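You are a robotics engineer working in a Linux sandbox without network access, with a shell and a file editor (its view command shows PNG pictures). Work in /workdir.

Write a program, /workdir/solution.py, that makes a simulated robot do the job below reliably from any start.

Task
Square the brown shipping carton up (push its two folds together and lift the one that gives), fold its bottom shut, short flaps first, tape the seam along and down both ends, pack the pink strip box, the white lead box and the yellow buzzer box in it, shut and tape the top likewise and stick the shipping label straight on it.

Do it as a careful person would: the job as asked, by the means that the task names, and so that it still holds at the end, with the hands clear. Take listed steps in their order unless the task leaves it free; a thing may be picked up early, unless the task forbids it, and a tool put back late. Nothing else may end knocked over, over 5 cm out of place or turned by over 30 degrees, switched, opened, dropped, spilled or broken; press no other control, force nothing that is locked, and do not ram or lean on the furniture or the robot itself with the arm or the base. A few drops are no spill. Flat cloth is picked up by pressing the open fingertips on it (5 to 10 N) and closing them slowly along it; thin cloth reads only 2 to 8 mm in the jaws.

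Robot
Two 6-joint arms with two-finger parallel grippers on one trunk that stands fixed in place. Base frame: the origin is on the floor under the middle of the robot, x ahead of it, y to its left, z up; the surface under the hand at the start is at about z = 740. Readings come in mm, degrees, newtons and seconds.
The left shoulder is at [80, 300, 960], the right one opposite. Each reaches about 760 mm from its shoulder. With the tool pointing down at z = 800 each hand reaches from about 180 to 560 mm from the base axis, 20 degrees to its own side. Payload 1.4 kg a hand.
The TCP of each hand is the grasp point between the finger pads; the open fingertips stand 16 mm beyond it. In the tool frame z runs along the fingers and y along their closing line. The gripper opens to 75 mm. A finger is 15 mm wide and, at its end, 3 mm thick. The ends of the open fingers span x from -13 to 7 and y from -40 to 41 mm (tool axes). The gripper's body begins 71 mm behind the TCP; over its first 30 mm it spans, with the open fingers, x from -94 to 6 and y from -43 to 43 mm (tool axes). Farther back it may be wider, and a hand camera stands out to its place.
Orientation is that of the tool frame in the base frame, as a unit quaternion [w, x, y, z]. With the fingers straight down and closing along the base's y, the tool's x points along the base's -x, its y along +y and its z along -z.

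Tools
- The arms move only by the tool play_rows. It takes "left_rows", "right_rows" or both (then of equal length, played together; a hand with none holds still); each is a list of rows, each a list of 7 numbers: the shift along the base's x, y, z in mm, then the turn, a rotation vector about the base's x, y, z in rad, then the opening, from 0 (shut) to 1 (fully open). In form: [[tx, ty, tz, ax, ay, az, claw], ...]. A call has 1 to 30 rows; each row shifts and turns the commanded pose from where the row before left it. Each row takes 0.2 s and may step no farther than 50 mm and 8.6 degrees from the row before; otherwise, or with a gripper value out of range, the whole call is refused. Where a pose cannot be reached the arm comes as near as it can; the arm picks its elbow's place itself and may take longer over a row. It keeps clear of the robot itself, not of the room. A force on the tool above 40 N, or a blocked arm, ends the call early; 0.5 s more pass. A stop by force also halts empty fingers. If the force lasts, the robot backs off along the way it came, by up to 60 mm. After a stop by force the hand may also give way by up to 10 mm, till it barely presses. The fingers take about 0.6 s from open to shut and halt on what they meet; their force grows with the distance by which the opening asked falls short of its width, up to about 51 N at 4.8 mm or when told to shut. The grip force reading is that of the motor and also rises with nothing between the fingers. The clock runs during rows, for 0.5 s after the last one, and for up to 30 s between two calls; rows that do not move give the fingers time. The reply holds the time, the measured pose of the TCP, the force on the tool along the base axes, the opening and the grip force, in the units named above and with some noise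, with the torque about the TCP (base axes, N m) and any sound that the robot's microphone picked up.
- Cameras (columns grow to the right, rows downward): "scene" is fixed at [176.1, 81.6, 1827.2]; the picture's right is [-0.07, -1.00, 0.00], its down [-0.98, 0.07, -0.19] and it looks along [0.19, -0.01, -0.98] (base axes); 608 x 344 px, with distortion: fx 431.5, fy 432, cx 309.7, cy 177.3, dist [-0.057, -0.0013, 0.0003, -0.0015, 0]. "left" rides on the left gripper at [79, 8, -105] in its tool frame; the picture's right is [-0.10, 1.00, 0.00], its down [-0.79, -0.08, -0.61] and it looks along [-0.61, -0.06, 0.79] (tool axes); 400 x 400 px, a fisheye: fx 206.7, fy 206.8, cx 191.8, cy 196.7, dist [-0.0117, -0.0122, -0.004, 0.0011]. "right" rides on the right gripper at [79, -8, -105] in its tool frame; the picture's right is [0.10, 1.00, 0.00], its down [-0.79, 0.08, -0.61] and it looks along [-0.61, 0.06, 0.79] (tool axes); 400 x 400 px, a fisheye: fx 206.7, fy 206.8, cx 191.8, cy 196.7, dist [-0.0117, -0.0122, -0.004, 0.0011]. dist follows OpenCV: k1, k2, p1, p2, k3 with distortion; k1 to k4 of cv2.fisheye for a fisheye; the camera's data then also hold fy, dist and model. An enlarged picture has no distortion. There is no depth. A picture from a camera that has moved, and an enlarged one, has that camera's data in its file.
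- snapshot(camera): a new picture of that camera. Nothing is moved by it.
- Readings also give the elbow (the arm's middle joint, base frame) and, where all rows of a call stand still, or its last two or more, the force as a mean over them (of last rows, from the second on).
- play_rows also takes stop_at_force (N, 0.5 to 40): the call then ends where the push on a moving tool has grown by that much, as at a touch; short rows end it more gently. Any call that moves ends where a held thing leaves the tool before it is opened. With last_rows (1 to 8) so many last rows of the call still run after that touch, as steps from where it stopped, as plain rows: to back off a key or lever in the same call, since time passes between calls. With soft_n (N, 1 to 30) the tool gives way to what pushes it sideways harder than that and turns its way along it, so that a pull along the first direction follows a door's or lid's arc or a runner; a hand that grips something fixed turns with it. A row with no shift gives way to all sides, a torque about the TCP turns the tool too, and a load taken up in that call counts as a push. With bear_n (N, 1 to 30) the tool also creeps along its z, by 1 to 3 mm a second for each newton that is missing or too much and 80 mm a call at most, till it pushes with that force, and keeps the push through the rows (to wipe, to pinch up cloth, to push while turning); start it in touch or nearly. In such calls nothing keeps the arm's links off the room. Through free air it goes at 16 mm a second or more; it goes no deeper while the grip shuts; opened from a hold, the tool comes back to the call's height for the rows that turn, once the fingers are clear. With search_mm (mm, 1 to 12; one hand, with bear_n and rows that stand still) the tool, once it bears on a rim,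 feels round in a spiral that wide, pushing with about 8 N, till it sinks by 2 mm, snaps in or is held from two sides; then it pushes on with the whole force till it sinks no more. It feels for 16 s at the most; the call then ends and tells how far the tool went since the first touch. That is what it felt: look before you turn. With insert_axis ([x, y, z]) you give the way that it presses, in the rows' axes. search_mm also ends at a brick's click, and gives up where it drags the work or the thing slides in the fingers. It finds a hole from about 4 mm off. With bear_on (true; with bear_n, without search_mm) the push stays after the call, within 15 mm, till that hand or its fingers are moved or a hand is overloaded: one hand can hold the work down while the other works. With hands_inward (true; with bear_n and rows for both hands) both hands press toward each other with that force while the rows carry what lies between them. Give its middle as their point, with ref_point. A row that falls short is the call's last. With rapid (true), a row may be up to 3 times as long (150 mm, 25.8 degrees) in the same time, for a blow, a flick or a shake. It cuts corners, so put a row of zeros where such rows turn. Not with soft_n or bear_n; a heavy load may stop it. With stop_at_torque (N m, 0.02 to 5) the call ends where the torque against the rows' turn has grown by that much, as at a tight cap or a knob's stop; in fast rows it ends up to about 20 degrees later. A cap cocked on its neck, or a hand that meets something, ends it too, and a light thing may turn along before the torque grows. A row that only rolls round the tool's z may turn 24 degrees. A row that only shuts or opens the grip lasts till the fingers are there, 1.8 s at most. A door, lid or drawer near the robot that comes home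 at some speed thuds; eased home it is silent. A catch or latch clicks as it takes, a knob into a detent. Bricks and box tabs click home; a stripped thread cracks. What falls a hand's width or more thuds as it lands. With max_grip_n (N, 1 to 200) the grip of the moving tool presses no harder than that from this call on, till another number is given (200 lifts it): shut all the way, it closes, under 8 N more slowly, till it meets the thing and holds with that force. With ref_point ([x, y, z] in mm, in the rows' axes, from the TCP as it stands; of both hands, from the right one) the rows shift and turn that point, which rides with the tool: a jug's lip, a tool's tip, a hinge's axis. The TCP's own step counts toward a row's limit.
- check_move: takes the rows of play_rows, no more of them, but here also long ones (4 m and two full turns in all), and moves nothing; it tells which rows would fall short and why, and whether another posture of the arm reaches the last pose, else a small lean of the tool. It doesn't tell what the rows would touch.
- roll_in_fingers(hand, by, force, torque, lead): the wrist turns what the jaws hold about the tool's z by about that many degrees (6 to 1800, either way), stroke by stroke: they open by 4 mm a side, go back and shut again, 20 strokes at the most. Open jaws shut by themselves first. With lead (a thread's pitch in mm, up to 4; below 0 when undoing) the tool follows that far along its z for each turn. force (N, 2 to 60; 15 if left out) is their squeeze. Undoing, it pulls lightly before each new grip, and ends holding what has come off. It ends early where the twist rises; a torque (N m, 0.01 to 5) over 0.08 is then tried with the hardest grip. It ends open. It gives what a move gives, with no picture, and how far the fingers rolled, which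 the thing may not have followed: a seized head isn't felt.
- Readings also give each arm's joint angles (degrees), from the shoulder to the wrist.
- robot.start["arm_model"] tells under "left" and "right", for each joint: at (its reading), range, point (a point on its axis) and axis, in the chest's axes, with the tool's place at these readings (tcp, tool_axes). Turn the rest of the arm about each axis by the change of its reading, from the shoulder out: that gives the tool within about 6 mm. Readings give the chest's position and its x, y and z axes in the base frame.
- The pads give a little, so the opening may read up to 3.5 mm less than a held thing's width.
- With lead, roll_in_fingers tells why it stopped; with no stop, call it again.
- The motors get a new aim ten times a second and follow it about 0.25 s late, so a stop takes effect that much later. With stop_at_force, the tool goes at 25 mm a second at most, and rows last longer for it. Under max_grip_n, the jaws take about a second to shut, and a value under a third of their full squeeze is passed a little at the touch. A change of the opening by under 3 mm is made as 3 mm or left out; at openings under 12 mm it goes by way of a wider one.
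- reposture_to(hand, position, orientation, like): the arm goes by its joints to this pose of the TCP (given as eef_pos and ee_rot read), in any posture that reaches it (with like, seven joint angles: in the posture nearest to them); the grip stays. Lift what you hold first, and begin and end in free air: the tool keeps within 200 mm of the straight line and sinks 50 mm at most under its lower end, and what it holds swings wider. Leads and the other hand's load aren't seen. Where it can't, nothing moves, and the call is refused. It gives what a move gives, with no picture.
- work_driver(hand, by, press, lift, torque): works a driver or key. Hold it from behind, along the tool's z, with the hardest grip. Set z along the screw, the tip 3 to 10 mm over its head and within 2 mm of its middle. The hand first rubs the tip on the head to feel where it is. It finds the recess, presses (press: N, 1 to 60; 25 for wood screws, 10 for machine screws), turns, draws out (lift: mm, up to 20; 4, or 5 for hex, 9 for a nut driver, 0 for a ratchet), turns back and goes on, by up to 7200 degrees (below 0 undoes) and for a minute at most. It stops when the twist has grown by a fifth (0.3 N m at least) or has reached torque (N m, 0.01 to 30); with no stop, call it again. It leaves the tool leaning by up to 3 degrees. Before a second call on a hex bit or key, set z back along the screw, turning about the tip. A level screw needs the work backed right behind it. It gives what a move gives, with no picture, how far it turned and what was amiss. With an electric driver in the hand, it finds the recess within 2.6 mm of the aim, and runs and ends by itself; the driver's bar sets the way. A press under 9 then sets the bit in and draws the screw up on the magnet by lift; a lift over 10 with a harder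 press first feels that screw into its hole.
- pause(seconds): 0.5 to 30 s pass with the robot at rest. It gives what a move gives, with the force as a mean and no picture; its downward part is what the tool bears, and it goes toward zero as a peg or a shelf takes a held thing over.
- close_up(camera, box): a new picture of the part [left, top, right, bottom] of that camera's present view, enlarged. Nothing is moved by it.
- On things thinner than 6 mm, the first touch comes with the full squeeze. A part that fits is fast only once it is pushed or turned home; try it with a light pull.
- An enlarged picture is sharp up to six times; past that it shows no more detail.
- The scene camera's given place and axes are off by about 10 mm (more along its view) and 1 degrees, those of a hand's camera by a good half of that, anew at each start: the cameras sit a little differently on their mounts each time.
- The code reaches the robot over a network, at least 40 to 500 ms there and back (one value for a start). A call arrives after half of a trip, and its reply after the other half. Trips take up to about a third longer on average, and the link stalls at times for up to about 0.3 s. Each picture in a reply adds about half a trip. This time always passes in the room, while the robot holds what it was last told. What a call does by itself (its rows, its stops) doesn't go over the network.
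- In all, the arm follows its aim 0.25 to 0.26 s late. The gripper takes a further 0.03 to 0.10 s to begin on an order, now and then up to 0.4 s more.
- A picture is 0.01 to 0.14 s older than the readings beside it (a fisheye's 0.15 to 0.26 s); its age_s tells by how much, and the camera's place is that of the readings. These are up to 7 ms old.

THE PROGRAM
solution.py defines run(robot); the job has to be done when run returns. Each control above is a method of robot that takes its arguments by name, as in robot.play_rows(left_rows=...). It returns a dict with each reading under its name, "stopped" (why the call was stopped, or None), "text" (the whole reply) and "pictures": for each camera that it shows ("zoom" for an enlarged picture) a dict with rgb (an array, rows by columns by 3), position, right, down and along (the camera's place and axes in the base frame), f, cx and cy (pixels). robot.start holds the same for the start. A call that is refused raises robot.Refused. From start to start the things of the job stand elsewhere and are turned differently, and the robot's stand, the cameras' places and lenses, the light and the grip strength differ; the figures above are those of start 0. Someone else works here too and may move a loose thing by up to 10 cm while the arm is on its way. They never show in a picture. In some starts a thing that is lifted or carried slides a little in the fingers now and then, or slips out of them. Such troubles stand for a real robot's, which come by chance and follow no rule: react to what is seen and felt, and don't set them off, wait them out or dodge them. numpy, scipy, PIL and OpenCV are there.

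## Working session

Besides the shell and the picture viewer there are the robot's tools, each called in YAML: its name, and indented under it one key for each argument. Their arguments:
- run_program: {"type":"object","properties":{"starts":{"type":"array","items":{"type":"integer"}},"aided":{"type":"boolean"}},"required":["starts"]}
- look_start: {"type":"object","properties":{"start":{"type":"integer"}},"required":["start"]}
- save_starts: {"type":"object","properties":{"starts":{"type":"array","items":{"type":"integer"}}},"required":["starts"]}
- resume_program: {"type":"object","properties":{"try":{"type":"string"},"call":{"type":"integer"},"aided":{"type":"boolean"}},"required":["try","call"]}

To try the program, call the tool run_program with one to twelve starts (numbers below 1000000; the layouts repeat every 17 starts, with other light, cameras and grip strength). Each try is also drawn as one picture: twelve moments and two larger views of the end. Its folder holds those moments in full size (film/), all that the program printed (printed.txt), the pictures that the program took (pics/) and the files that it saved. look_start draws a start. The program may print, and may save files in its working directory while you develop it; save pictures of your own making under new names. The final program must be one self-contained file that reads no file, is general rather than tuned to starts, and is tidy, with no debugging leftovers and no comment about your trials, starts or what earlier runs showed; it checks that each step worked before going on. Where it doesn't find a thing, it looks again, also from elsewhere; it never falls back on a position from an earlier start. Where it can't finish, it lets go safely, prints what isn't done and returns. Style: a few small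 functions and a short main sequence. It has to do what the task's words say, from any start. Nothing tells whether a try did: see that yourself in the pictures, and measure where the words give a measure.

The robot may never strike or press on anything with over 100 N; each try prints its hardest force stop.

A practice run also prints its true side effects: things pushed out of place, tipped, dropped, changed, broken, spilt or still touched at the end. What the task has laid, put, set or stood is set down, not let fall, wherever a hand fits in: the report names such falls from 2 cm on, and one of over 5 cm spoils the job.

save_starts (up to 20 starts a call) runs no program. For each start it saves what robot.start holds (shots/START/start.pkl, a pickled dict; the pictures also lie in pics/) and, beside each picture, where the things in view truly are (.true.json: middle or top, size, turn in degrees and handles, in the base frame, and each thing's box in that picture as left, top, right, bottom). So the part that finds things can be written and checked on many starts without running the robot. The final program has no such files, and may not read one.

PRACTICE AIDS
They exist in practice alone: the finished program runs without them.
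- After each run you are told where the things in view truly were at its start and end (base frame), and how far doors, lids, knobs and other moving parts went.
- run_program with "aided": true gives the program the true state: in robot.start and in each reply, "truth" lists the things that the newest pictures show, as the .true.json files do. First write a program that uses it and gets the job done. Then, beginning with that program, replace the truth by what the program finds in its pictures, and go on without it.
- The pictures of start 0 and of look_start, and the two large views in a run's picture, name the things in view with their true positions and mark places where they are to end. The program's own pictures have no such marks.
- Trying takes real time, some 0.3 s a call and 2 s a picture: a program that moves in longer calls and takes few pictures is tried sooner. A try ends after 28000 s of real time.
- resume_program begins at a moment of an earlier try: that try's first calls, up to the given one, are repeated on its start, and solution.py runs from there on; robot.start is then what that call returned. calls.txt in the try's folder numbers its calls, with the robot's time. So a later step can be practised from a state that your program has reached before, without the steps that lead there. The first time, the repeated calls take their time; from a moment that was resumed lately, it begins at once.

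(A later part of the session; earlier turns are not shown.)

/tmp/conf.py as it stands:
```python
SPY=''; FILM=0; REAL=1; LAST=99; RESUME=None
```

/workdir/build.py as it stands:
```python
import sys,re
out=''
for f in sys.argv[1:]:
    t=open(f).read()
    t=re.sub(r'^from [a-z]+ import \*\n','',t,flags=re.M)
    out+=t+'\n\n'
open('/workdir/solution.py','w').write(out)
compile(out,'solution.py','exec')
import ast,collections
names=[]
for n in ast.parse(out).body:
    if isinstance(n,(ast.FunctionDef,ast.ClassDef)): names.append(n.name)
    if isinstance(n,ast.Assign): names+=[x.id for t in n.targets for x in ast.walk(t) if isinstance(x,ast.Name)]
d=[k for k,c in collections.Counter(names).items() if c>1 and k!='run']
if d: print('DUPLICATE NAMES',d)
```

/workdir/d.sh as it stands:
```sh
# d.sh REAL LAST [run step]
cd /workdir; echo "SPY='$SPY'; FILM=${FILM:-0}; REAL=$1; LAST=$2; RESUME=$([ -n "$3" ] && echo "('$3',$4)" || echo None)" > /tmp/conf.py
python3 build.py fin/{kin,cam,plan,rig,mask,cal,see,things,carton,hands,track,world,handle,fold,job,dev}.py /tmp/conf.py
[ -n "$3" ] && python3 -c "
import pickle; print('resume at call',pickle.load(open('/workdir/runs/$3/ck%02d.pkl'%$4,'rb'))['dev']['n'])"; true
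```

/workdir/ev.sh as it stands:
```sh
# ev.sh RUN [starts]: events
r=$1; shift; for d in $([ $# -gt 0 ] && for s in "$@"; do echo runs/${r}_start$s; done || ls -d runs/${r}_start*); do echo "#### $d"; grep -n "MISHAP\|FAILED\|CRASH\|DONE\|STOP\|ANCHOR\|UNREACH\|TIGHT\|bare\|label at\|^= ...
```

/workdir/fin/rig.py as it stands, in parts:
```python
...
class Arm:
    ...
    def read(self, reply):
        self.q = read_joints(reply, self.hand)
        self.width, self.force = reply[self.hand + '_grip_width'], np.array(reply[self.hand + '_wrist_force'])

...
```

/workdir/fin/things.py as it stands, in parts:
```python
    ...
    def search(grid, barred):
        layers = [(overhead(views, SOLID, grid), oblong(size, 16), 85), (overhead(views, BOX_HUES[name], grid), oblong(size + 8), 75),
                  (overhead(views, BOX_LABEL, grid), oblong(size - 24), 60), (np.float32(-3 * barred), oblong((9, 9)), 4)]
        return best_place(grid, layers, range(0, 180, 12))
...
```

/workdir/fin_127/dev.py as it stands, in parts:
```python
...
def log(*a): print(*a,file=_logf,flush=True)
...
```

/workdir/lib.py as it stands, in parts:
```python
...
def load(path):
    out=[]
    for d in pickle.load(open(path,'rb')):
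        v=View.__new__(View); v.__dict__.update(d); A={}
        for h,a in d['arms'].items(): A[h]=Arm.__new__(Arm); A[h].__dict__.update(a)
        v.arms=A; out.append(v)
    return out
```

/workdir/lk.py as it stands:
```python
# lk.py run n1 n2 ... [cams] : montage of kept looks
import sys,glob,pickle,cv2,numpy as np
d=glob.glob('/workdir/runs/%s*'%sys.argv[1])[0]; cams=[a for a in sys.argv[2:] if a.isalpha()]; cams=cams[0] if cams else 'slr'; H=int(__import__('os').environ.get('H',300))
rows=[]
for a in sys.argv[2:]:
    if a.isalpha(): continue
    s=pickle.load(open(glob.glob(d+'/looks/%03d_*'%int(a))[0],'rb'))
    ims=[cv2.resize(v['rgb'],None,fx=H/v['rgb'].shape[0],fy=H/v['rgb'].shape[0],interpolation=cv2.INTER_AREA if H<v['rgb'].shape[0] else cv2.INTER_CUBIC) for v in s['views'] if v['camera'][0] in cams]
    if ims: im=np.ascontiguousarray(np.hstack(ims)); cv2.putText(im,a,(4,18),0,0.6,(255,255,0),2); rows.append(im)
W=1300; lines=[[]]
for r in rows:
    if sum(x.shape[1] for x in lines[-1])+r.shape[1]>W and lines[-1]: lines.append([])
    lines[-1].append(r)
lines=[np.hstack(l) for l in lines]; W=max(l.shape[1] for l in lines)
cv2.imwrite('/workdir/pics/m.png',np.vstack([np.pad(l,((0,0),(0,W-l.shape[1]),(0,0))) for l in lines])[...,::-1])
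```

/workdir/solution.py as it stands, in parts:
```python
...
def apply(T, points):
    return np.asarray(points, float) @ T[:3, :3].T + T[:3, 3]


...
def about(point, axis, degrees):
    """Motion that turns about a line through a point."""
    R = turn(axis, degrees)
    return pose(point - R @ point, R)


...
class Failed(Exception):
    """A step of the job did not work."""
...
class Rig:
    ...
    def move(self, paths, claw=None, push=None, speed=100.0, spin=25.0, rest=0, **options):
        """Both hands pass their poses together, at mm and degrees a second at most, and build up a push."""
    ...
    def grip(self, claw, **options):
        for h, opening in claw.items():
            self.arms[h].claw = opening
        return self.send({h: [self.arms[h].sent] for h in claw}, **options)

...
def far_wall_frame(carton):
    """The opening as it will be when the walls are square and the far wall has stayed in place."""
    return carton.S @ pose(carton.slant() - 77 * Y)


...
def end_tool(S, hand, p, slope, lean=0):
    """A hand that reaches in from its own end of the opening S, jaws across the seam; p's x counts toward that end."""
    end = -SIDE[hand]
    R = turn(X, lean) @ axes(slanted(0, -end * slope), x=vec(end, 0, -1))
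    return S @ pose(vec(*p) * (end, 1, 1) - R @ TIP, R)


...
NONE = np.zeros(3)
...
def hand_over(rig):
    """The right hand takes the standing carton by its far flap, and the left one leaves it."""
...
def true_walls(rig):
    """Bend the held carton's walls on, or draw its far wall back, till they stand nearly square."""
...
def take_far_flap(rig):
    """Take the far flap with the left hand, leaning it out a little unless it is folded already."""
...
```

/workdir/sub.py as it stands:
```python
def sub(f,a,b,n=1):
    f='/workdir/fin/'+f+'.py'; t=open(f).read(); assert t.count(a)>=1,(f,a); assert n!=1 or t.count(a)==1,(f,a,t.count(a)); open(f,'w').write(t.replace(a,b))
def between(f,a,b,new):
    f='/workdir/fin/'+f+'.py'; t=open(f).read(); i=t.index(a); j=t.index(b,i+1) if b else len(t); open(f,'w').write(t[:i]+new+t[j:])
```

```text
truly, at the start (base frame, mm): pink strip box middle [420.0, 270.0, 758.0], turned 171.0 degrees; brown shipping carton inside top [348.0, 84.0, 818.0], turned -87.0 degrees; white lead box middle [317.0, 406.0, 759.0], turned -175.0 degrees; yellow buzzer box middle [477.0, 471.0, 757.0], turned 65.0 degrees; shipping label middle [613.0, -229.0, 815.0], turned -101.0 degrees; brown shipping carton back bottom flap middle [311.0, -68.0, 751.0], turned to 0.0 degrees (shut 90.0, open 0.0); brown shipping carton front bottom flap middle [303.0, 81.0, 742.0], turned to 0.0 degrees (shut 90.0, open 0.0); brown shipping carton left bottom flap middle [306.0, 117.0, 748.0], turned to 0.0 degrees (shut 90.0, open 0.0); brown shipping carton back wall middle [400.0, -64.0, 751.0], turned to 178.0 degrees (shut 90.0, open 0.0); brown shipping carton left wall middle [390.0, 121.0, 748.0], turned to 2.0 degrees (shut 90.0, open 0.0); brown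 shipping carton back top flap middle [489.0, -59.0, 751.0], turned to 0.0 degrees (shut 90.0, open 0.0); brown shipping carton front top flap middle [481.0, 91.0, 742.0], turned to 0.0 degrees (shut 90.0, open 0.0); brown shipping carton left top flap middle [475.0, 126.0, 748.0], turned to 0.0 degrees (shut 90.0, open 0.0)
truly, at the end (base frame, mm): brown shipping carton middle [486.0, 24.0, 792.0], turned -95.0 degrees; shipping label middle [381.0, 30.0, 845.0], turned -6.0 degrees; brown shipping carton left top flap middle [416.0, 100.0, 839.0], turned to 89.8 degrees (shut 90.0, open 0.0); brown shipping carton left wall middle [418.0, 139.0, 792.0], turned to 87.4 degrees (shut 90.0, open 0.0); brown shipping carton right top flap middle [401.0, -46.0, 839.0], turned to 89.8 degrees (shut 90.0, open 0.0); brown shipping carton right wall middle [400.0, -84.0, 792.0], turned to 87.4 degrees (shut 90.0, open 0.0); red tape gun middle [538.0, -393.0, 769.0], turned -11.0 degrees; brown shipping carton back top flap middle [370.0, 27.0, 843.0], turned to 90.1 degrees (shut 90.0, open 0.0); brown shipping carton back wall middle [332.0, 30.0, 792.0], turned to 92.6 degrees (shut 90.0, open 0.0); brown shipping carton front top flap middle [448.0, 27.0, 843.0], turned to 90.1 degrees (shut 90.0, open 0.0); label feeder middle [638.0, -234.0, 777.0], turned -101.0 degrees
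truly, parts that move: brown shipping carton back bottom flap turns from 90 (shut) to 0 (open) degrees: 0 at the start, -7.1 to 90.3 on the way, 90 at the end; brown shipping carton front bottom flap turns from 90 (shut) to 0 (open) degrees: 0 at the start, -1.2 to 90.3 on the way, 90 at the end; brown shipping carton left bottom flap turns from 90 (shut) to 0 (open) degrees: 0 at the start, 0 to 120.4 on the way, 89.7 at the end; brown shipping carton back wall turns from 90 (shut) to 0 (open) degrees: 178 at the start, 58.8 to 178 on the way, 92.6 at the end; brown shipping carton left wall turns from 90 (shut) to 0 (open) degrees: 2 at the start, 2 to 121.2 on the way, 87.4 at the end; brown shipping carton back top flap turns from 90 (shut) to 0 (open) degrees: 0 at the start, -2.6 to 90.3 on the way, 90.1 at the end; brown shipping carton front top flap turns from 90 (shut) to 0 (open) degrees: 0 at the start, -7.6 to 90.3 on the way, 90.1 at the end; brown shipping carton left top flap turns from 90 (shut) to 0 (open) degrees: 0 at the start, -1.4 to 126.8 on the way, 89.8 at the end

start 125: the program ran to its end; ended at 1944 s after 1181 calls; force stops 0; side effects: none; picture: runs/132_start125/film.png
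truly, at the start (base frame, mm): pink strip box middle [410.0, 195.0, 758.0], turned -4.0 degrees; brown shipping carton inside top [455.0, 20.0, 818.0], turned -102.0 degrees; white lead box middle [444.0, 337.0, 759.0], turned -58.0 degrees; yellow buzzer box middle [650.0, 171.0, 757.0], turned -48.0 degrees; shipping label middle [605.0, -350.0, 815.0], turned -90.0 degrees; brown shipping carton back bottom flap middle [380.0, -117.0, 751.0], turned to 0.0 degrees (shut 90.0, open 0.0); brown shipping carton left bottom flap middle [422.0, 63.0, 748.0], turned to 0.0 degrees (shut 90.0, open 0.0); brown shipping carton back wall middle [467.0, -136.0, 751.0], turned to 178.0 degrees (shut 90.0, open 0.0); brown shipping carton front bottom flap middle [411.0, 29.0, 742.0], turned to 0.0 degrees (shut 90.0, open 0.0); brown shipping carton left wall middle [505.0, 45.0, 748.0], turned to 2.0 degrees (shut 90.0, open 0.0); brown shipping carton back top flap middle [554.0, -154.0, 751.0], turned to 0.0 degrees (shut 90.0, open 0.0); brown shipping carton front top flap middle [585.0, -8.0, 742.0], turned to 0.0 degrees (shut 90.0, open 0.0); brown shipping carton left top flap middle [589.0, 28.0, 748.0], turned to 0.0 degrees (shut 90.0, open 0.0); label feeder middle [631.0, -350.0, 777.0], turned -90.0 degrees
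truly, at the end (base frame, mm): brown shipping carton middle [490.0, 45.0, 792.0], turned -81.0 degrees; shipping label middle [380.0, 24.0, 845.0], turned 8.0 degrees; brown shipping carton left top flap middle [404.0, 102.0, 839.0], turned to 89.7 degrees (shut 90.0, open 0.0); brown shipping carton left wall middle [396.0, 139.0, 792.0], turned to 87.4 degrees (shut 90.0, open 0.0); red tape gun middle [496.0, -480.0, 769.0], turned 9.0 degrees; brown shipping carton right top flap middle [425.0, -44.0, 839.0], turned to 89.7 degrees (shut 90.0, open 0.0); brown shipping carton right wall middle [433.0, -81.0, 792.0], turned to 87.4 degrees (shut 90.0, open 0.0); label feeder middle [631.0, -350.0, 777.0], turned -90.0 degrees; brown shipping carton back top flap middle [377.0, 19.0, 843.0], turned to 89.9 degrees (shut 90.0, open 0.0); brown shipping carton front top flap middle [452.0, 38.0, 843.0], turned to 89.9 degrees (shut 90.0, open 0.0); brown shipping carton back wall middle [339.0, 13.0, 792.0], turned to 92.6 degrees (shut 90.0, open 0.0)
truly, parts that move: brown shipping carton back bottom flap turns from 90 (shut) to 0 (open) degrees: 0 at the start, -7.3 to 90.3 on the way, 90 at the end; brown shipping carton left bottom flap turns from 90 (shut) to 0 (open) degrees: 0 at the start, 0 to 110 on the way, 89.7 at the end; brown shipping carton back wall turns from 90 (shut) to 0 (open) degrees: 178 at the start, 61.2 to 178 on the way, 92.6 at the end; brown shipping carton front bottom flap turns from 90 (shut) to 0 (open) degrees: 0 at the start, -1.9 to 90.3 on the way, 90 at the end; brown shipping carton left wall turns from 90 (shut) to 0 (open) degrees: 2 at the start, 2 to 118.8 on the way, 87.4 at the end; brown shipping carton back top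 flap turns from 90 (shut) to 0 (open) degrees: 0 at the start, -1.5 to 90.3 on the way, 89.9 at the end; brown shipping carton front top flap turns from 90 (shut) to 0 (open) degrees: 0 at the start, -7.4 to 90.3 on the way, 89.9 at the end; brown shipping carton left top flap turns from 90 (shut) to 0 (open) degrees: 0 at the start, -0.7 to 124.8 on the way, 89.7 at the end

start 123: the program ran to its end; ended at 1557 s after 1054 calls; force stops 0; side effects: none; picture: runs/132_start123/film.png
truly, at the start (base frame, mm): brown shipping carton middle [352.0, -39.0, 742.0], turned -93.0 degrees; pink strip box middle [332.0, 260.0, 758.0], turned -99.0 degrees; brown shipping carton inside top [307.0, -36.0, 818.0], turned -93.0 degrees; white lead box middle [472.0, 308.0, 759.0], turned -8.0 degrees; yellow buzzer box middle [512.0, 147.0, 757.0], turned 146.0 degrees; shipping label middle [500.0, -328.0, 815.0], turned -99.0 degrees; brown shipping carton back wall middle [343.0, -189.0, 751.0], turned to 178.0 degrees (shut 90.0, open 0.0); brown shipping carton back bottom flap middle [254.0, -184.0, 751.0], turned to 0.0 degrees (shut 90.0, open 0.0); brown shipping carton front bottom flap middle [263.0, -34.0, 742.0], turned to 0.0 degrees (shut 90.0, open 0.0); brown shipping carton left wall middle [354.0, -4.0, 748.0], turned to 2.0 degrees (shut 90.0, open 0.0); brown shipping carton left bottom flap middle [269.0, 1.0, 748.0], turned to 0.0 degrees (shut 90.0, open 0.0); brown shipping carton back top flap middle [432.0, -194.0, 751.0], turned to 0.0 degrees (shut 90.0, open 0.0); brown shipping carton front top flap middle [440.0, -44.0, 742.0], turned to 0.0 degrees (shut 90.0, open 0.0); brown shipping carton left top flap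 middle [438.0, -9.0, 748.0], turned to 0.0 degrees (shut 90.0, open 0.0); label feeder middle [525.0, -332.0, 777.0], turned -99.0 degrees
truly, at the end (base frame, mm): brown shipping carton middle [480.0, 32.0, 792.0], turned -84.0 degrees; shipping label middle [372.0, 23.0, 845.0], turned 7.0 degrees; label feeder middle [525.0, -332.0, 777.0], turned -99.0 degrees; brown shipping carton left top flap middle [397.0, 94.0, 839.0], turned to 89.8 degrees (shut 90.0, open 0.0); brown shipping carton left wall middle [391.0, 132.0, 792.0], turned to 87.5 degrees (shut 90.0, open 0.0); brown shipping carton right top flap middle [410.0, -53.0, 839.0], turned to 89.8 degrees (shut 90.0, open 0.0); brown shipping carton right wall middle [416.0, -91.0, 792.0], turned to 87.5 degrees (shut 90.0, open 0.0); red tape gun middle [544.0, -468.0, 769.0], turned 5.0 degrees; brown shipping carton back top flap middle [366.0, 13.0, 843.0], turned to 90.1 degrees (shut 90.0, open 0.0); brown shipping carton front top flap middle [442.0, 28.0, 843.0], turned to 90.0 degrees (shut 90.0, open 0.0); brown shipping carton back wall middle [328.0, 9.0, 792.0], turned to 92.5 degrees (shut 90.0, open 0.0)
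truly, parts that move: brown shipping carton back wall turns from 90 (shut) to 0 (open) degrees: 178 at the start, 62.6 to 178 on the way, 92.5 at the end; brown shipping carton back bottom flap turns from 90 (shut) to 0 (open) degrees: 0 at the start, -6.8 to 90.3 on the way, 90 at the end; brown shipping carton front bottom flap turns from 90 (shut) to 0 (open) degrees: 0 at the start, -1.9 to 90.3 on the way, 90 at the end; brown shipping carton left wall turns from 90 (shut) to 0 (open) degrees: 2 at the start, 2 to 117.4 on the way, 87.5 at the end; brown shipping carton left bottom flap turns from 90 (shut) to 0 (open) degrees: 0 at the start, 0 to 119.4 on the way, 89.7 at the end; brown shipping carton back top flap turns from 90 (shut) to 0 (open) degrees: 0 at the start, -2.5 to 90.3 on the way, 90.1 at the end; brown shipping carton front top flap turns from 90 (shut) to 0 (open) degrees: 0 at the start, -7.4 to 90.3 on the way, 90 at the end; brown shipping carton left top flap turns from 90 (shut) to 0 (open) degrees: 0 at the start, -2.2 to 126.8 on the way, 89.8 at the end
```

```bash
cd /workdir && N=10 bash ev.sh 132 | grep -v DONE | cut -c1-125; sed -n '/^== 2/,$p' runs/132_start120/log.txt | cut -c1-165 | head -70
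```

```text
#### runs/132_start119
[9] 208:STOP row 10 (right hand): the held thing left the tool [] []
[11] 255:STOP row 4 (right hand): the held thing left the tool [] []
[11] 279:    label at (([ -1.3, -28.4]), (178.43071687042354))
#### runs/132_start120
[2] 74:MISHAP a short flap did not fold call 314 
[2] 138:UNREACHABLE right [ 451.2 -316.1 1050.1] (([ -14.8,   20.8,   67.9,   88.5,   43.5, -108.7]), (-0.49605499533262787))
[2] 152:MISHAP the right hand cannot reach its place call 573 
[2] 153:FAILED the right hand cannot reach its place call 581
#### runs/132_start121
[6] 204:STOP row 3 (left hand): the held thing left the tool [] ['left']
[6] 205:MISHAP something slipped out of the fingers call 724 
[11] 331:    label at (([ -3.7, -24.8]), (179.01184777223006))
#### runs/132_start123
[11] 295:    label at (([ -4.8, -30.7]), (-179.10544937854507))
#### runs/132_start125
[5] 159:UNREACHABLE left [419.8 155.3 935.7] (([  0.9,  40.6,  82.6,  84.8, -75.6,  93.2]), (3.1836338311671994))
[6] 170:STOP row 5 (left hand): the held thing left the tool [] ['left']
[6] 171:MISHAP something slipped out of the fingers call 619 
[11] 343:    label at (([ -0.4, -34.2]), (178.6807308522877))
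#### runs/132_start128
[4] 123:    bare [(0), (8), (0)]
[9] 209:STOP row 9 (right hand): the held thing left the tool [] []
[11] 273:    label at (([  2.8, -32.4]), (179.11448249753593))
#### runs/132_start129
[9] 214:STOP row 9 (right hand): the held thing left the tool [] []
[11] 263:STOP row 1 (right hand): the force on the tool passed its limit at 40 N [] []
[11] 284:    label at (([-13.7, -39.2]), (179.14803595645603))
#### runs/132_start130
[9] 254:MISHAP the tape gun has slid in the fingers call 874 
[11] 330:    label at (([ -1.9, -31. ]), (177.70346062847324))
#### runs/132_start131
[9] 241:STOP row 8 (right hand): the held thing left the tool [] []
[11] 311:    label at (([ -5.2, -33.7]), (-179.4772738432157))
#### runs/132_start133
[3] 102:MISHAP the long flaps did not fold call 384 
[5] 190:UNREACHABLE left [419.8 155.3 935.7] (([  0.9,  40.6,  82.6,  84.8, -75.6,  93.2]), (3.1836338311671994))
[9] 284:STOP  [('right', '8', '6.0')] []
[9] 290:ANCHOR right False [ 0.   0.1 -1.5  0.1  5.2  0.6] time: 1157.6
[11] 342:    label at (([ -4.1, -33.8]), (179.42540693024677))
#### runs/132_start134
[1] 41:STOP row 4 (right hand): the force on the tool passed its limit at 40 N [] []
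[1] 94:STOP row 8 (right hand): the force on the tool passed its limit at 40 N [] []
[1] 111:MISHAP the carton did not square up call 317 
[1] 172:UNREACHABLE left [214.8  98.7 904.9] (([-85. , -27.7, 176.2, -28.6,  42.1,  50.8]), (-1.1960592594039952))
[4] 258:    bare [(0), (8), (0)]
[11] 417:    label at (([ -3.5, -24.8]), (179.44587769148433))
#### runs/132_start136
[6] 173:STOP row 1 (left hand): the held thing left the tool [] ['left']
[6] 174:MISHAP something slipped out of the fingers call 641 
[9] 225:STOP row 7 (right hand): the held thing left the tool [] []
[11] 272:STOP row 4 (right hand): the held thing left the tool [] []
[11] 298:    label at (([ -1.3, -28.4]), (178.59582225581664))
== 2 fold_bottom_short_flaps call 217 t302
   #12 t312 slr [393.7  27.2 918. ] yaw -0.7 tip 0 w=42 n=0 f=0 l=0 r=0 fit 0.07 | off [-1.3 -0.5] -0.4 f-4 tip 4
   flap t322 r at [447.2 -81.9 972.1] err [ 3.   0.6 -1.8] 0.3deg F [4.4 0.5 2. ] w 2.6
   #13 t327 slr [391.3  24.5 918. ] yaw -0.8 tip 0 w=42 n=0 f=0 l=0 r=0 fit 0.11 | off [-2.3 -4. ] 0.2  tip 3
   #14 t341 slr [369.   -5.6 918. ] yaw -1.5 tip 0 w=71 n=0 f=0 l=0 r=0 fit 0.07 | off [-3.2 -2.1] -0.3  tip 3
   #15 t359 slr [370.1 -14.7 918. ] yaw -0.7 tip 0 w=79 n=0 f=0 l=0 r=0 fit 0.09 | off [ 0.7 -2.3] 0.7  tip 3
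   #16 t370 slr [369.4 -15.1 918. ] yaw -0.4 tip 0 w=78 n=0 f=0 l=1 r=0 fit 0.12 | off [ 0.8 -2.8] 1.0  tip 3
    short by 12
   short t385 l at [360.8  47.7 896.1] err [-7.4  5.5 -4.8] 1.8deg F [-3.3  0.8  4.8] w 0.0
   #17 t389 slr [367.3 -24.7 918. ] yaw -2.7 tip 0 w=88 n=0 f=0 l=4 r=0 fit 0.19 | off [-2.5 -1.6] -0.4  tip 1
   #18 t397 slr [367.1 -24.7 918. ] yaw -2.2 tip 0 w=88 n=0 f=0 l=3 r=0 fit 0.24 | off [-2.3 -2.1] 0.1  tip 1
    short by 18
   #19 t408 slr [369.1 -25.1 918. ] yaw -2.5 tip 0 w=88 n=0 f=0 l=4 r=0 fit 0.26 | off [-0.8 -1.4] -0.2  tip 0
   #20 t412 slr [368.5 -25.3 918. ] yaw -2.2 tip 0 w=87 n=0 f=0 l=3 r=0 fit 0.30 | off [-1.4 -2.2] -0.0  tip 0
    short by 23
   #21 t423 slr [370.2 -25.6 918. ] yaw -2.3 tip 0 w=88 n=0 f=0 l=4 r=0 fit 0.29 | off [-0.2 -1.2] -0.0  tip 0
   #22 t429 slr [369.4 -26.4 918. ] yaw -2.1 tip 0 w=87 n=0 f=0 l=3 r=0 fit 0.29 | off [-0.4 -2.3] 0.1  tip 0
    short by 24
   #23 t441 slr [370.2 -25.1 918. ] yaw -2.4 tip 0 w=88 n=0 f=0 l=4 r=0 fit 0.28 | off [-0.1 -1. ] 0.1  tip 0
MISHAP a short flap did not fold call 314 
   #24 t457 s [369.8 -24.6 918. ] yaw -4.6 tip 0 w=88 n=1 f=1 l=5 r=-2 fit 0.47 | off [-0.6 -0.7] -2.2  tip 0
    gun score 1.88
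   #25 t460 gun [ 533. -470.] -0 ['s', 'r']
    label score 2.45
   #26 t460 label [ 534. -287.] 5 err [-0.6  0.5] 0.2 ['s', 'r']
    yellow score 4.07 2.01 1.00
   #27 t460 yellow [498. 366.] 0 err [-0.7 -2.3] -0.1 ['s', 'l']
    pink score 4.47 1.75 -0.07
   #28 t460 pink [355. 488.] 2 err [ 0.2 -1.4] 1.1 ['s', 'l']
    white score 3.43 1.04 0.11
   #29 t460 white [404. 390.] 71 err [1.7 1.1] -0.0 ['s', 'l']
   #30 t470 sr [372.  -24.2 918. ] yaw -1.7 tip 0 w=87 n=1 f=1 l=5 r=-2 fit 0.32 | off [ 1.6 -0.3] 0.7  tip 0
   flap t476 r at [450.2 -84.4 971.8] err [ 3.2 -0.7 -2. ] 0.4deg F [ 3.2 -0.7  1.9] w 2.6
   #31 t477 sr [373.2 -23.9 918. ] yaw -2.4 tip 0 w=88 n=1 f=1 l=5 r=-2 fit 0.29 | off [-0.9 -0.7] -0.3  tip 1
   #32 t486 slr [372.6 -24.5 918. ] yaw -2.0 tip 0 w=87 n=1 f=1 l=3 r=-2 fit 0.32 | off [-1.1 -1.3] 0.2  tip 0
    short by 16
   #33 t499 slr [376.4 -36.9 918. ] yaw -3.2 tip 0 w=98 n=1 f=1 l=4 r=-2 fit 0.26 | off [ 0.3 -0.3] -0.0  tip 0
   #34 t504 slr [371.9 -49.6 918. ] yaw -1.2 tip 0 w=86 n=1 f=1 l=4 r=-2 fit 0.30 | off [1.2 0.6] 0.3  tip 0
   #35 t511 slr [370.9 -51.1 918. ] yaw -1.0 tip 0 w=84 n=1 f=1 l=4 r=-2 fit 0.29 | off [ 0.8 -0.7] 0.5  tip 0
    short by 12
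   short t524 l at [383.6  19.7 919.8] err [11.9  5.5 18.9] 3.6deg F [-0.7  4.4 12.9] w 0.0
   #36 t529 slr [367.8 -71.  918. ] yaw -2.2 tip 0 w=96 n=1 f=1 l=4 r=-2 fit 0.27 | off [ 0.6 -0.3] 0.3  tip 0
   #37 t535 slr [366.9 -77.4 918. ] yaw -1.3 tip 0 w=88 n=1 f=1 l=4 r=-2 fit 0.29 | off [0.9 0. ] 0.2  tip 0
   #38 t542 slr [367.  -78.4 918. ] yaw -0.7 tip 0 w=86 n=1 f=1 l=3 r=-2 fit 0.27 | off [ 0.8 -0.8] 1.1  tip 0
    short by 13
   short t555 l at [376.5  -1.7 919. ] err [ 8.9  8.8 18.2] 3.0deg F [ 0.8  3.1 10.9] w 0.0
   #39 t559 slr [ 371.2 -102.5  918. ] yaw -2.5 tip 0 w=100 n=1 f=1 l=4 r=-2 fit 0.23 | off [0.8 0.1] 0.2  tip 0
   #40 t565 slr [ 366.9 -114.4  918. ] yaw -0.8 tip 0 w=86 n=1 f=1 l=4 r=-2 fit 0.32 | off [ 1.7 -0.7] 0.7  tip 0
   #41 t572 slr [ 367.1 -115.8  918. ] yaw -0.4 tip 0 w=85 n=1 f=1 l=2 r=-2 fit 0.32 | off [ 1.2 -1.7] 1.2  tip 0
    short by 13
   short t584 l at [377.3 -38.2 919.6] err [10.1 10.9 18.7] 3.2deg F [ 1.4  3.  10. ] w 0.0
   #42 t589 slr [ 368.8 -138.7  918. ] yaw -1.9 tip 0 w=97 n=1 f=1 l=3 r=-2 fit 0.25 | off [ 0.9 -1.5] 0.4  tip 0
MISHAP a short flap did not fold call 436 
   #43 t606 sr [ 370.1 -136.7  918. ] yaw -2.9 tip 0 w=94 n=-0 f=4 l=4 r=0 fit 0.44 | off [ 2.  -0.6] -1.4 f+4 tip 0
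    gun score 1.88
   #44 t606 gun [ 533. -470.] 0 ['s', 'r']
    label score 2.29
   #45 t606 label [ 534. -287.] 4 err [-1.   0.5] -0.0 ['s', 'r']
    yellow score 3.93 2.04 0.81
   #46 t606 yellow [497. 366.] -0 err [-1.1 -2.4] -0.7 ['s', 'l']
    pink score 4.40 1.75 -0.09
   #47 t606 pink [355. 488.] 1 err [ 0.2 -1.3] 0.8 ['s', 'l']
    white score 3.44 0.96 0.12
   #48 t606 white [404. 390.] 71 err [1.8 1.1] -0.0 ['s', 'l']
   #49 t619 sr [ 370.5 -136.5  918. ] yaw -0.3 tip 0 w=93 n=-0 f=4 l=4 r=0 fit 0.31 | off [ 2.4 -0.4] 1.2 f+4 tip 0
   flap t624 r at [ 448.7 -185.2  972.7] err [ 1.6  0.7 -1.2] 0.4deg F [ 5.  -0.9  3.7] w 2.6
   #50 t626 sr [ 371.8 -126.3  918. ] yaw -0.9 tip 0 w=87 n=-0 f=4 l=4 r=0 fit 0.32 | off [1.  0.4] -0.1  tip 0
   #51 t634 slr [ 371.7 -127.   918. ] yaw -0.1 tip 0 w=86 n=-0 f=4 l=4 r=0 fit 0.31 | off [ 1.  -0.3] 0.7  tip 0
    short by 21
   #52 t647 slr [ 374.5 -143.6  918. ] yaw -0.3 tip 0 w=97 n=-0 f=4 l=4 r=0 fit 0.24 | off [ 2.  -0.7] 1.1 f+4 tip 0
```

```bash
cd /workdir && python3 - <<'E'
import pickle,glob,numpy as np
np.set_printoptions(precision=1,suppress=True)
for run,ns in (('132_start120',(13,16,18,20,22,32,35,38)),):
  for n in ns:
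    s=pickle.load(open(glob.glob('runs/%s/looks/%03d_*'%(run,n))[0],'rb'))
    print(n,s['true'][1],s['true'][2])
# the true angles before first left fold in all runs, with outcome
import re
out=[]
for f in sorted(glob.glob('runs/12[7-9]_start*/log.txt')+glob.glob('runs/13[02]_start*/log.txt')):
    L=open(f).read().split('\n')
    for i,l in enumerate(L):
        if 'short by' in l:
            n=int(re.search(r'#(\d+)',L[i-1])[1]); s=pickle.load(open(glob.glob(f[:-7]+'looks/%03d_*'%n)[0],'rb'))
            nxt=[x for x in L[i+1:i+4] if ' fit ' in x][0]
            if s['true']: out.append((round(s['true'][1]['far'],1),round(s['true'][1]['walls']),int(l.split()[-1]),int(re.search(r' l=(-?\d+)',nxt)[1])))
            break
print(sorted(out))
E
H=330 python3 lk.py 132_start120 18 19 slr
```

```text
13 {'walls': 42.9, 'other': 0.0, 'near': 0.1, 'far': 3.0, 'left': 0.0, 'right': -1.5} [2.7, 1.5, -0.0, -0.9]
16 {'walls': 79.5, 'other': 0.0, 'near': 0.1, 'far': 2.2, 'left': 0.9, 'right': -1.3} [2.8, 1.5, -0.0, -0.8]
18 {'walls': 85.3, 'other': 0.0, 'near': 0.1, 'far': 0.6, 'left': 1.5, 'right': -1.2} [2.1, 1.5, -0.0, -1.4]
20 {'walls': 85.3, 'other': 0.0, 'near': 0.1, 'far': -0.2, 'left': 1.5, 'right': -1.2} [2.1, 1.5, -0.0, -1.4]
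22 {'walls': 85.6, 'other': 0.0, 'near': 0.1, 'far': 0.0, 'left': 1.4, 'right': -1.2} [1.4, 1.5, -0.0, -1.3]
32 {'walls': 85.4, 'other': 0.0, 'near': 0.1, 'far': 0.5, 'left': 1.4, 'right': -1.1} [1.0, -0.0, -0.0, -1.3]
35 {'walls': 83.4, 'other': 0.0, 'near': 0.1, 'far': 0.6, 'left': 1.4, 'right': -1.1} [1.0, -0.0, -0.0, -1.3]
38 {'walls': 85.3, 'other': 0.0, 'near': 0.1, 'far': 0.1, 'left': 1.5, 'right': -1.1} [0.7, -0.0, -0.0, -1.2]
[(-2.2, 75, -3, 56), (-1.9, 81, 3, 56), (-1.9, 91, 1, 60), (-1.7, 79, 5, 35), (-1.4, 87, -2, 55), (-1.3, 79, 1, 60), (-1.3, 90, 2, 61), (-1.2, 90, -1, 63), (-1.0, 87, -5, 59), (-0.9, 86, 3, 56), (-0.8, 89, 0, 66), (-0.7, 83, -2, 44), (-0.7, 90, -1, 63), (-0.5, 76, 0, 61), (-0.4, 81, 0, 56), (-0.4, 82, 2, 62), (-0.4, 91, 0, 65), (-0.4, 92, -2, 66), (-0.4, 93, 1, 65), (-0.3, 86, 0, 62), (-0.3, 90, 0, 63), (-0.3, 90, 0, 65), (-0.2, 87, -1, 57), (-0.1, 86, 1, 65), (0.0, 80, 1, 63), (0.0, 84, -2, 63), (-0.0, 85, 1, 63), (-0.0, 90, -2, 65), (0.1, 81, -1, 36), (0.2, 84, -1, 62), (0.2, 85, 0, 63), (0.2, 89, 2, 62), (0.3, 89, 0, 62), (0.4, 84, 4, 62), (0.4, 88, 0, 64), (0.4, 93, 1, 66), (0.5, 94, -3, 65), (0.6, 93, -3, 64), (0.7, 83, 1, 61), (0.7, 89, -2, 62), (0.8, 82, -1, 64), (0.8, 91, -3, 64), (0.8, 93, -3, 93), (1.2, 87, -2, 65), (1.3, 86, -4, 61), (2.2, 80, 12, 4)]
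```

View /workdir/pics/m.png

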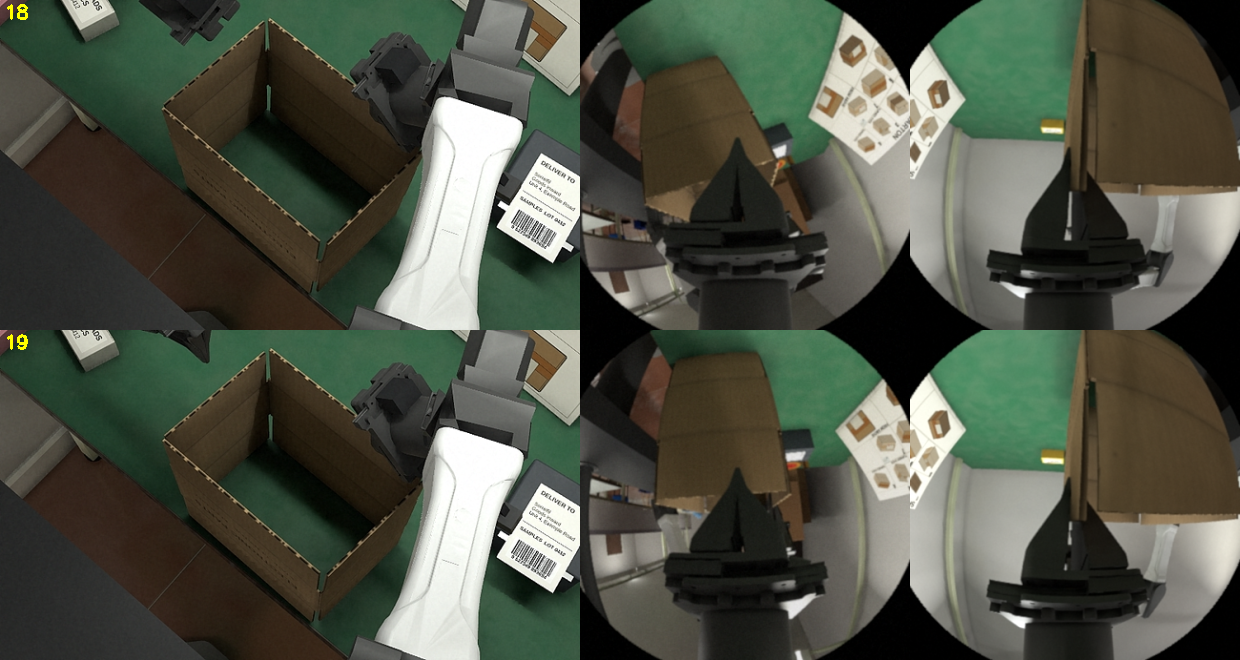

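```bash
cd /workdir && python3 - <<'E'
from sub import *
between('fold','def fold_bottom_short_flaps','def fold_top_short_flaps','''def fold_held_flap(rig, hand, holder):
    """Fold the short flap at a hand's end; if it does not go, the holder leans the far flap out of its way."""
    for _ in range(4):
        if hand == 'left':
            true_walls(rig)
        if fold_short_flaps(rig, hand):
            return
        S = far_wall_frame(rig.carton)
        rig.move({holder: about(apply(S, (0, 77, 0)), S[:3, 0], -4) @ rig.arms[holder].aim}, push={holder: -3 * Z})
    raise Failed('a short flap did not fold')


def fold_bottom_short_flaps(rig):
    """One hand holds the carton by its far flap while the other folds the short flap at its end."""
    if rig.carton.angles['left'] < 42:
        hand_over(rig)
        fold_held_flap(rig, 'left', 'right')
    take_far_flap(rig)
    if rig.arms['right'].least_width:
        rig.grip({'right': 0.8})
        rig.move({'right': [end_tool(rig.carton.S, 'right', p[:3], 42, p[3]) for p in ((70, 77, 80, 5), (120, 68, 92, 12), (160, 45, 85, 15))]}, push={'right': NONE})
    fold_held_flap(rig, 'right', 'left')


''')
E
bash d.sh 1 3 132_start120 2
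cat >> solution.py <<'E'

_fsf=fold_short_flaps
def fold_short_flaps(rig,*hands):
    global FILM
    FILM=4
    try: return _fsf(rig,*hands)
    finally: FILM=0
E
```

```text
resume at call 217
```

resume_program:
  try: "132_start120"
  call: 217
  aided: true

```text
start 120: the program ran to its end; ended at 671 s after 390 calls; force stops 0; side effects: none; picture: runs/133_start120/film.png
truly, at the start (base frame, mm): brown shipping carton middle [414.0, 28.0, 742.0], turned -85.0 degrees; pink strip box middle [407.0, 228.0, 758.0], turned -69.0 degrees; brown shipping carton inside top [370.0, 24.0, 818.0], turned -85.0 degrees; white lead box middle [397.0, 392.0, 759.0], turned -108.0 degrees; yellow buzzer box middle [522.0, 283.0, 757.0], turned -89.0 degrees; shipping label middle [536.0, -283.0, 815.0], turned -85.0 degrees; brown shipping carton left bottom flap middle [327.0, 56.0, 748.0], turned to 0.0 degrees (shut 90.0, open 0.0); brown shipping carton left wall middle [412.0, 63.0, 748.0], turned to 2.0 degrees (shut 90.0, open 0.0); brown shipping carton front bottom flap middle [326.0, 21.0, 742.0], turned to 0.0 degrees (shut 90.0, open 0.0); brown shipping carton left top flap middle [496.0, 69.0, 748.0], turned to 0.0 degrees (shut 90.0, open 0.0); brown shipping carton front top flap middle [503.0, 35.0, 742.0], turned to 0.0 degrees (shut 90.0, open 0.0); red tape gun middle [537.0, -466.0, 769.0], turned 0.0 degrees; label feeder middle [562.0, -281.0, 777.0], turned -85.0 degrees; brown shipping carton back bottom flap middle [338.0, -129.0, 751.0], turned to 0.0 degrees (shut 90.0, open 0.0); brown shipping carton back wall middle [426.0, -122.0, 751.0], turned to 178.0 degrees (shut 90.0, open 0.0); brown shipping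 carton back top flap middle [515.0, -115.0, 751.0], turned to 0.0 degrees (shut 90.0, open 0.0)
truly, at the end (base frame, mm): brown shipping carton middle [306.0, -79.0, 866.0], turned -82.0 degrees; pink strip box middle [348.0, 492.0, 758.0], turned 1.0 degrees; brown shipping carton inside top [382.0, -69.0, 911.0], turned -82.0 degrees; white lead box middle [397.0, 392.0, 759.0], turned -108.0 degrees; yellow buzzer box middle [493.0, 373.0, 757.0], turned 1.0 degrees; shipping label middle [536.0, -283.0, 815.0], turned -85.0 degrees; brown shipping carton right bottom flap middle [398.0, -188.0, 951.0], turned to -0.8 degrees (shut 90.0, open 0.0); brown shipping carton right wall middle [398.0, -187.0, 866.0], turned to 84.0 degrees (shut 90.0, open 0.0); brown shipping carton front bottom flap middle [306.0, -79.0, 955.0], turned to 0.1 degrees (shut 90.0, open 0.0); brown shipping carton right top flap middle [398.0, -187.0, 782.0], turned to -0.0 degrees (shut 90.0, open 0.0); brown shipping carton back bottom flap middle [460.0, -73.0, 955.0], turned to -1.5 degrees (shut 90.0, open 0.0); brown shipping carton left bottom flap middle [368.0, 30.0, 951.0], turned to 5.7 degrees (shut 90.0, open 0.0); brown shipping carton back wall middle [460.0, -74.0, 866.0], turned to 96.0 degrees (shut 90.0, open 0.0); brown shipping carton left wall middle [368.0, 34.0, 866.0], turned to 84.0 degrees (shut 90.0, open 0.0); label feeder middle [562.0, -281.0, 777.0], turned -85.0 degrees; brown shipping carton front top flap middle [306.0, -79.0, 778.0], turned to -0.3 degrees (shut 90.0, open 0.0)
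truly, parts that move: brown shipping carton left bottom flap turns from 90 (shut) to 0 (open) degrees: 0 at the start, 0 to 17.6 on the way, 5.7 at the end; brown shipping carton left wall turns from 90 (shut) to 0 (open) degrees: 2 at the start, 2 to 131.4 on the way, 84 at the end; brown shipping carton front bottom flap turns from 90 (shut) to 0 (open) degrees: 0 at the start, 0 to 0.1 on the way, 0.1 at the end; brown shipping carton left top flap turns from 90 (shut) to 0 (open) degrees: 0 at the start, -4.6 to 0 on the way, -0.6 at the end; brown shipping carton front top flap turns from 90 (shut) to 0 (open) degrees: 0 at the start, -0.3 to 8.5 on the way, -0.3 at the end; brown shipping carton back bottom flap turns from 90 (shut) to 0 (open) degrees: 0 at the start, -4.8 to 7.6 on the way, -1.5 at the end; brown shipping carton back wall turns from 90 (shut) to 0 (open) degrees: 178 at the start, 48.6 to 178 on the way, 96 at the end; brown shipping carton back top flap turns from 90 (shut) to 0 (open) degrees: 0 at the start, -0.7 to 3.3 on the way, -0.5 at the end
```

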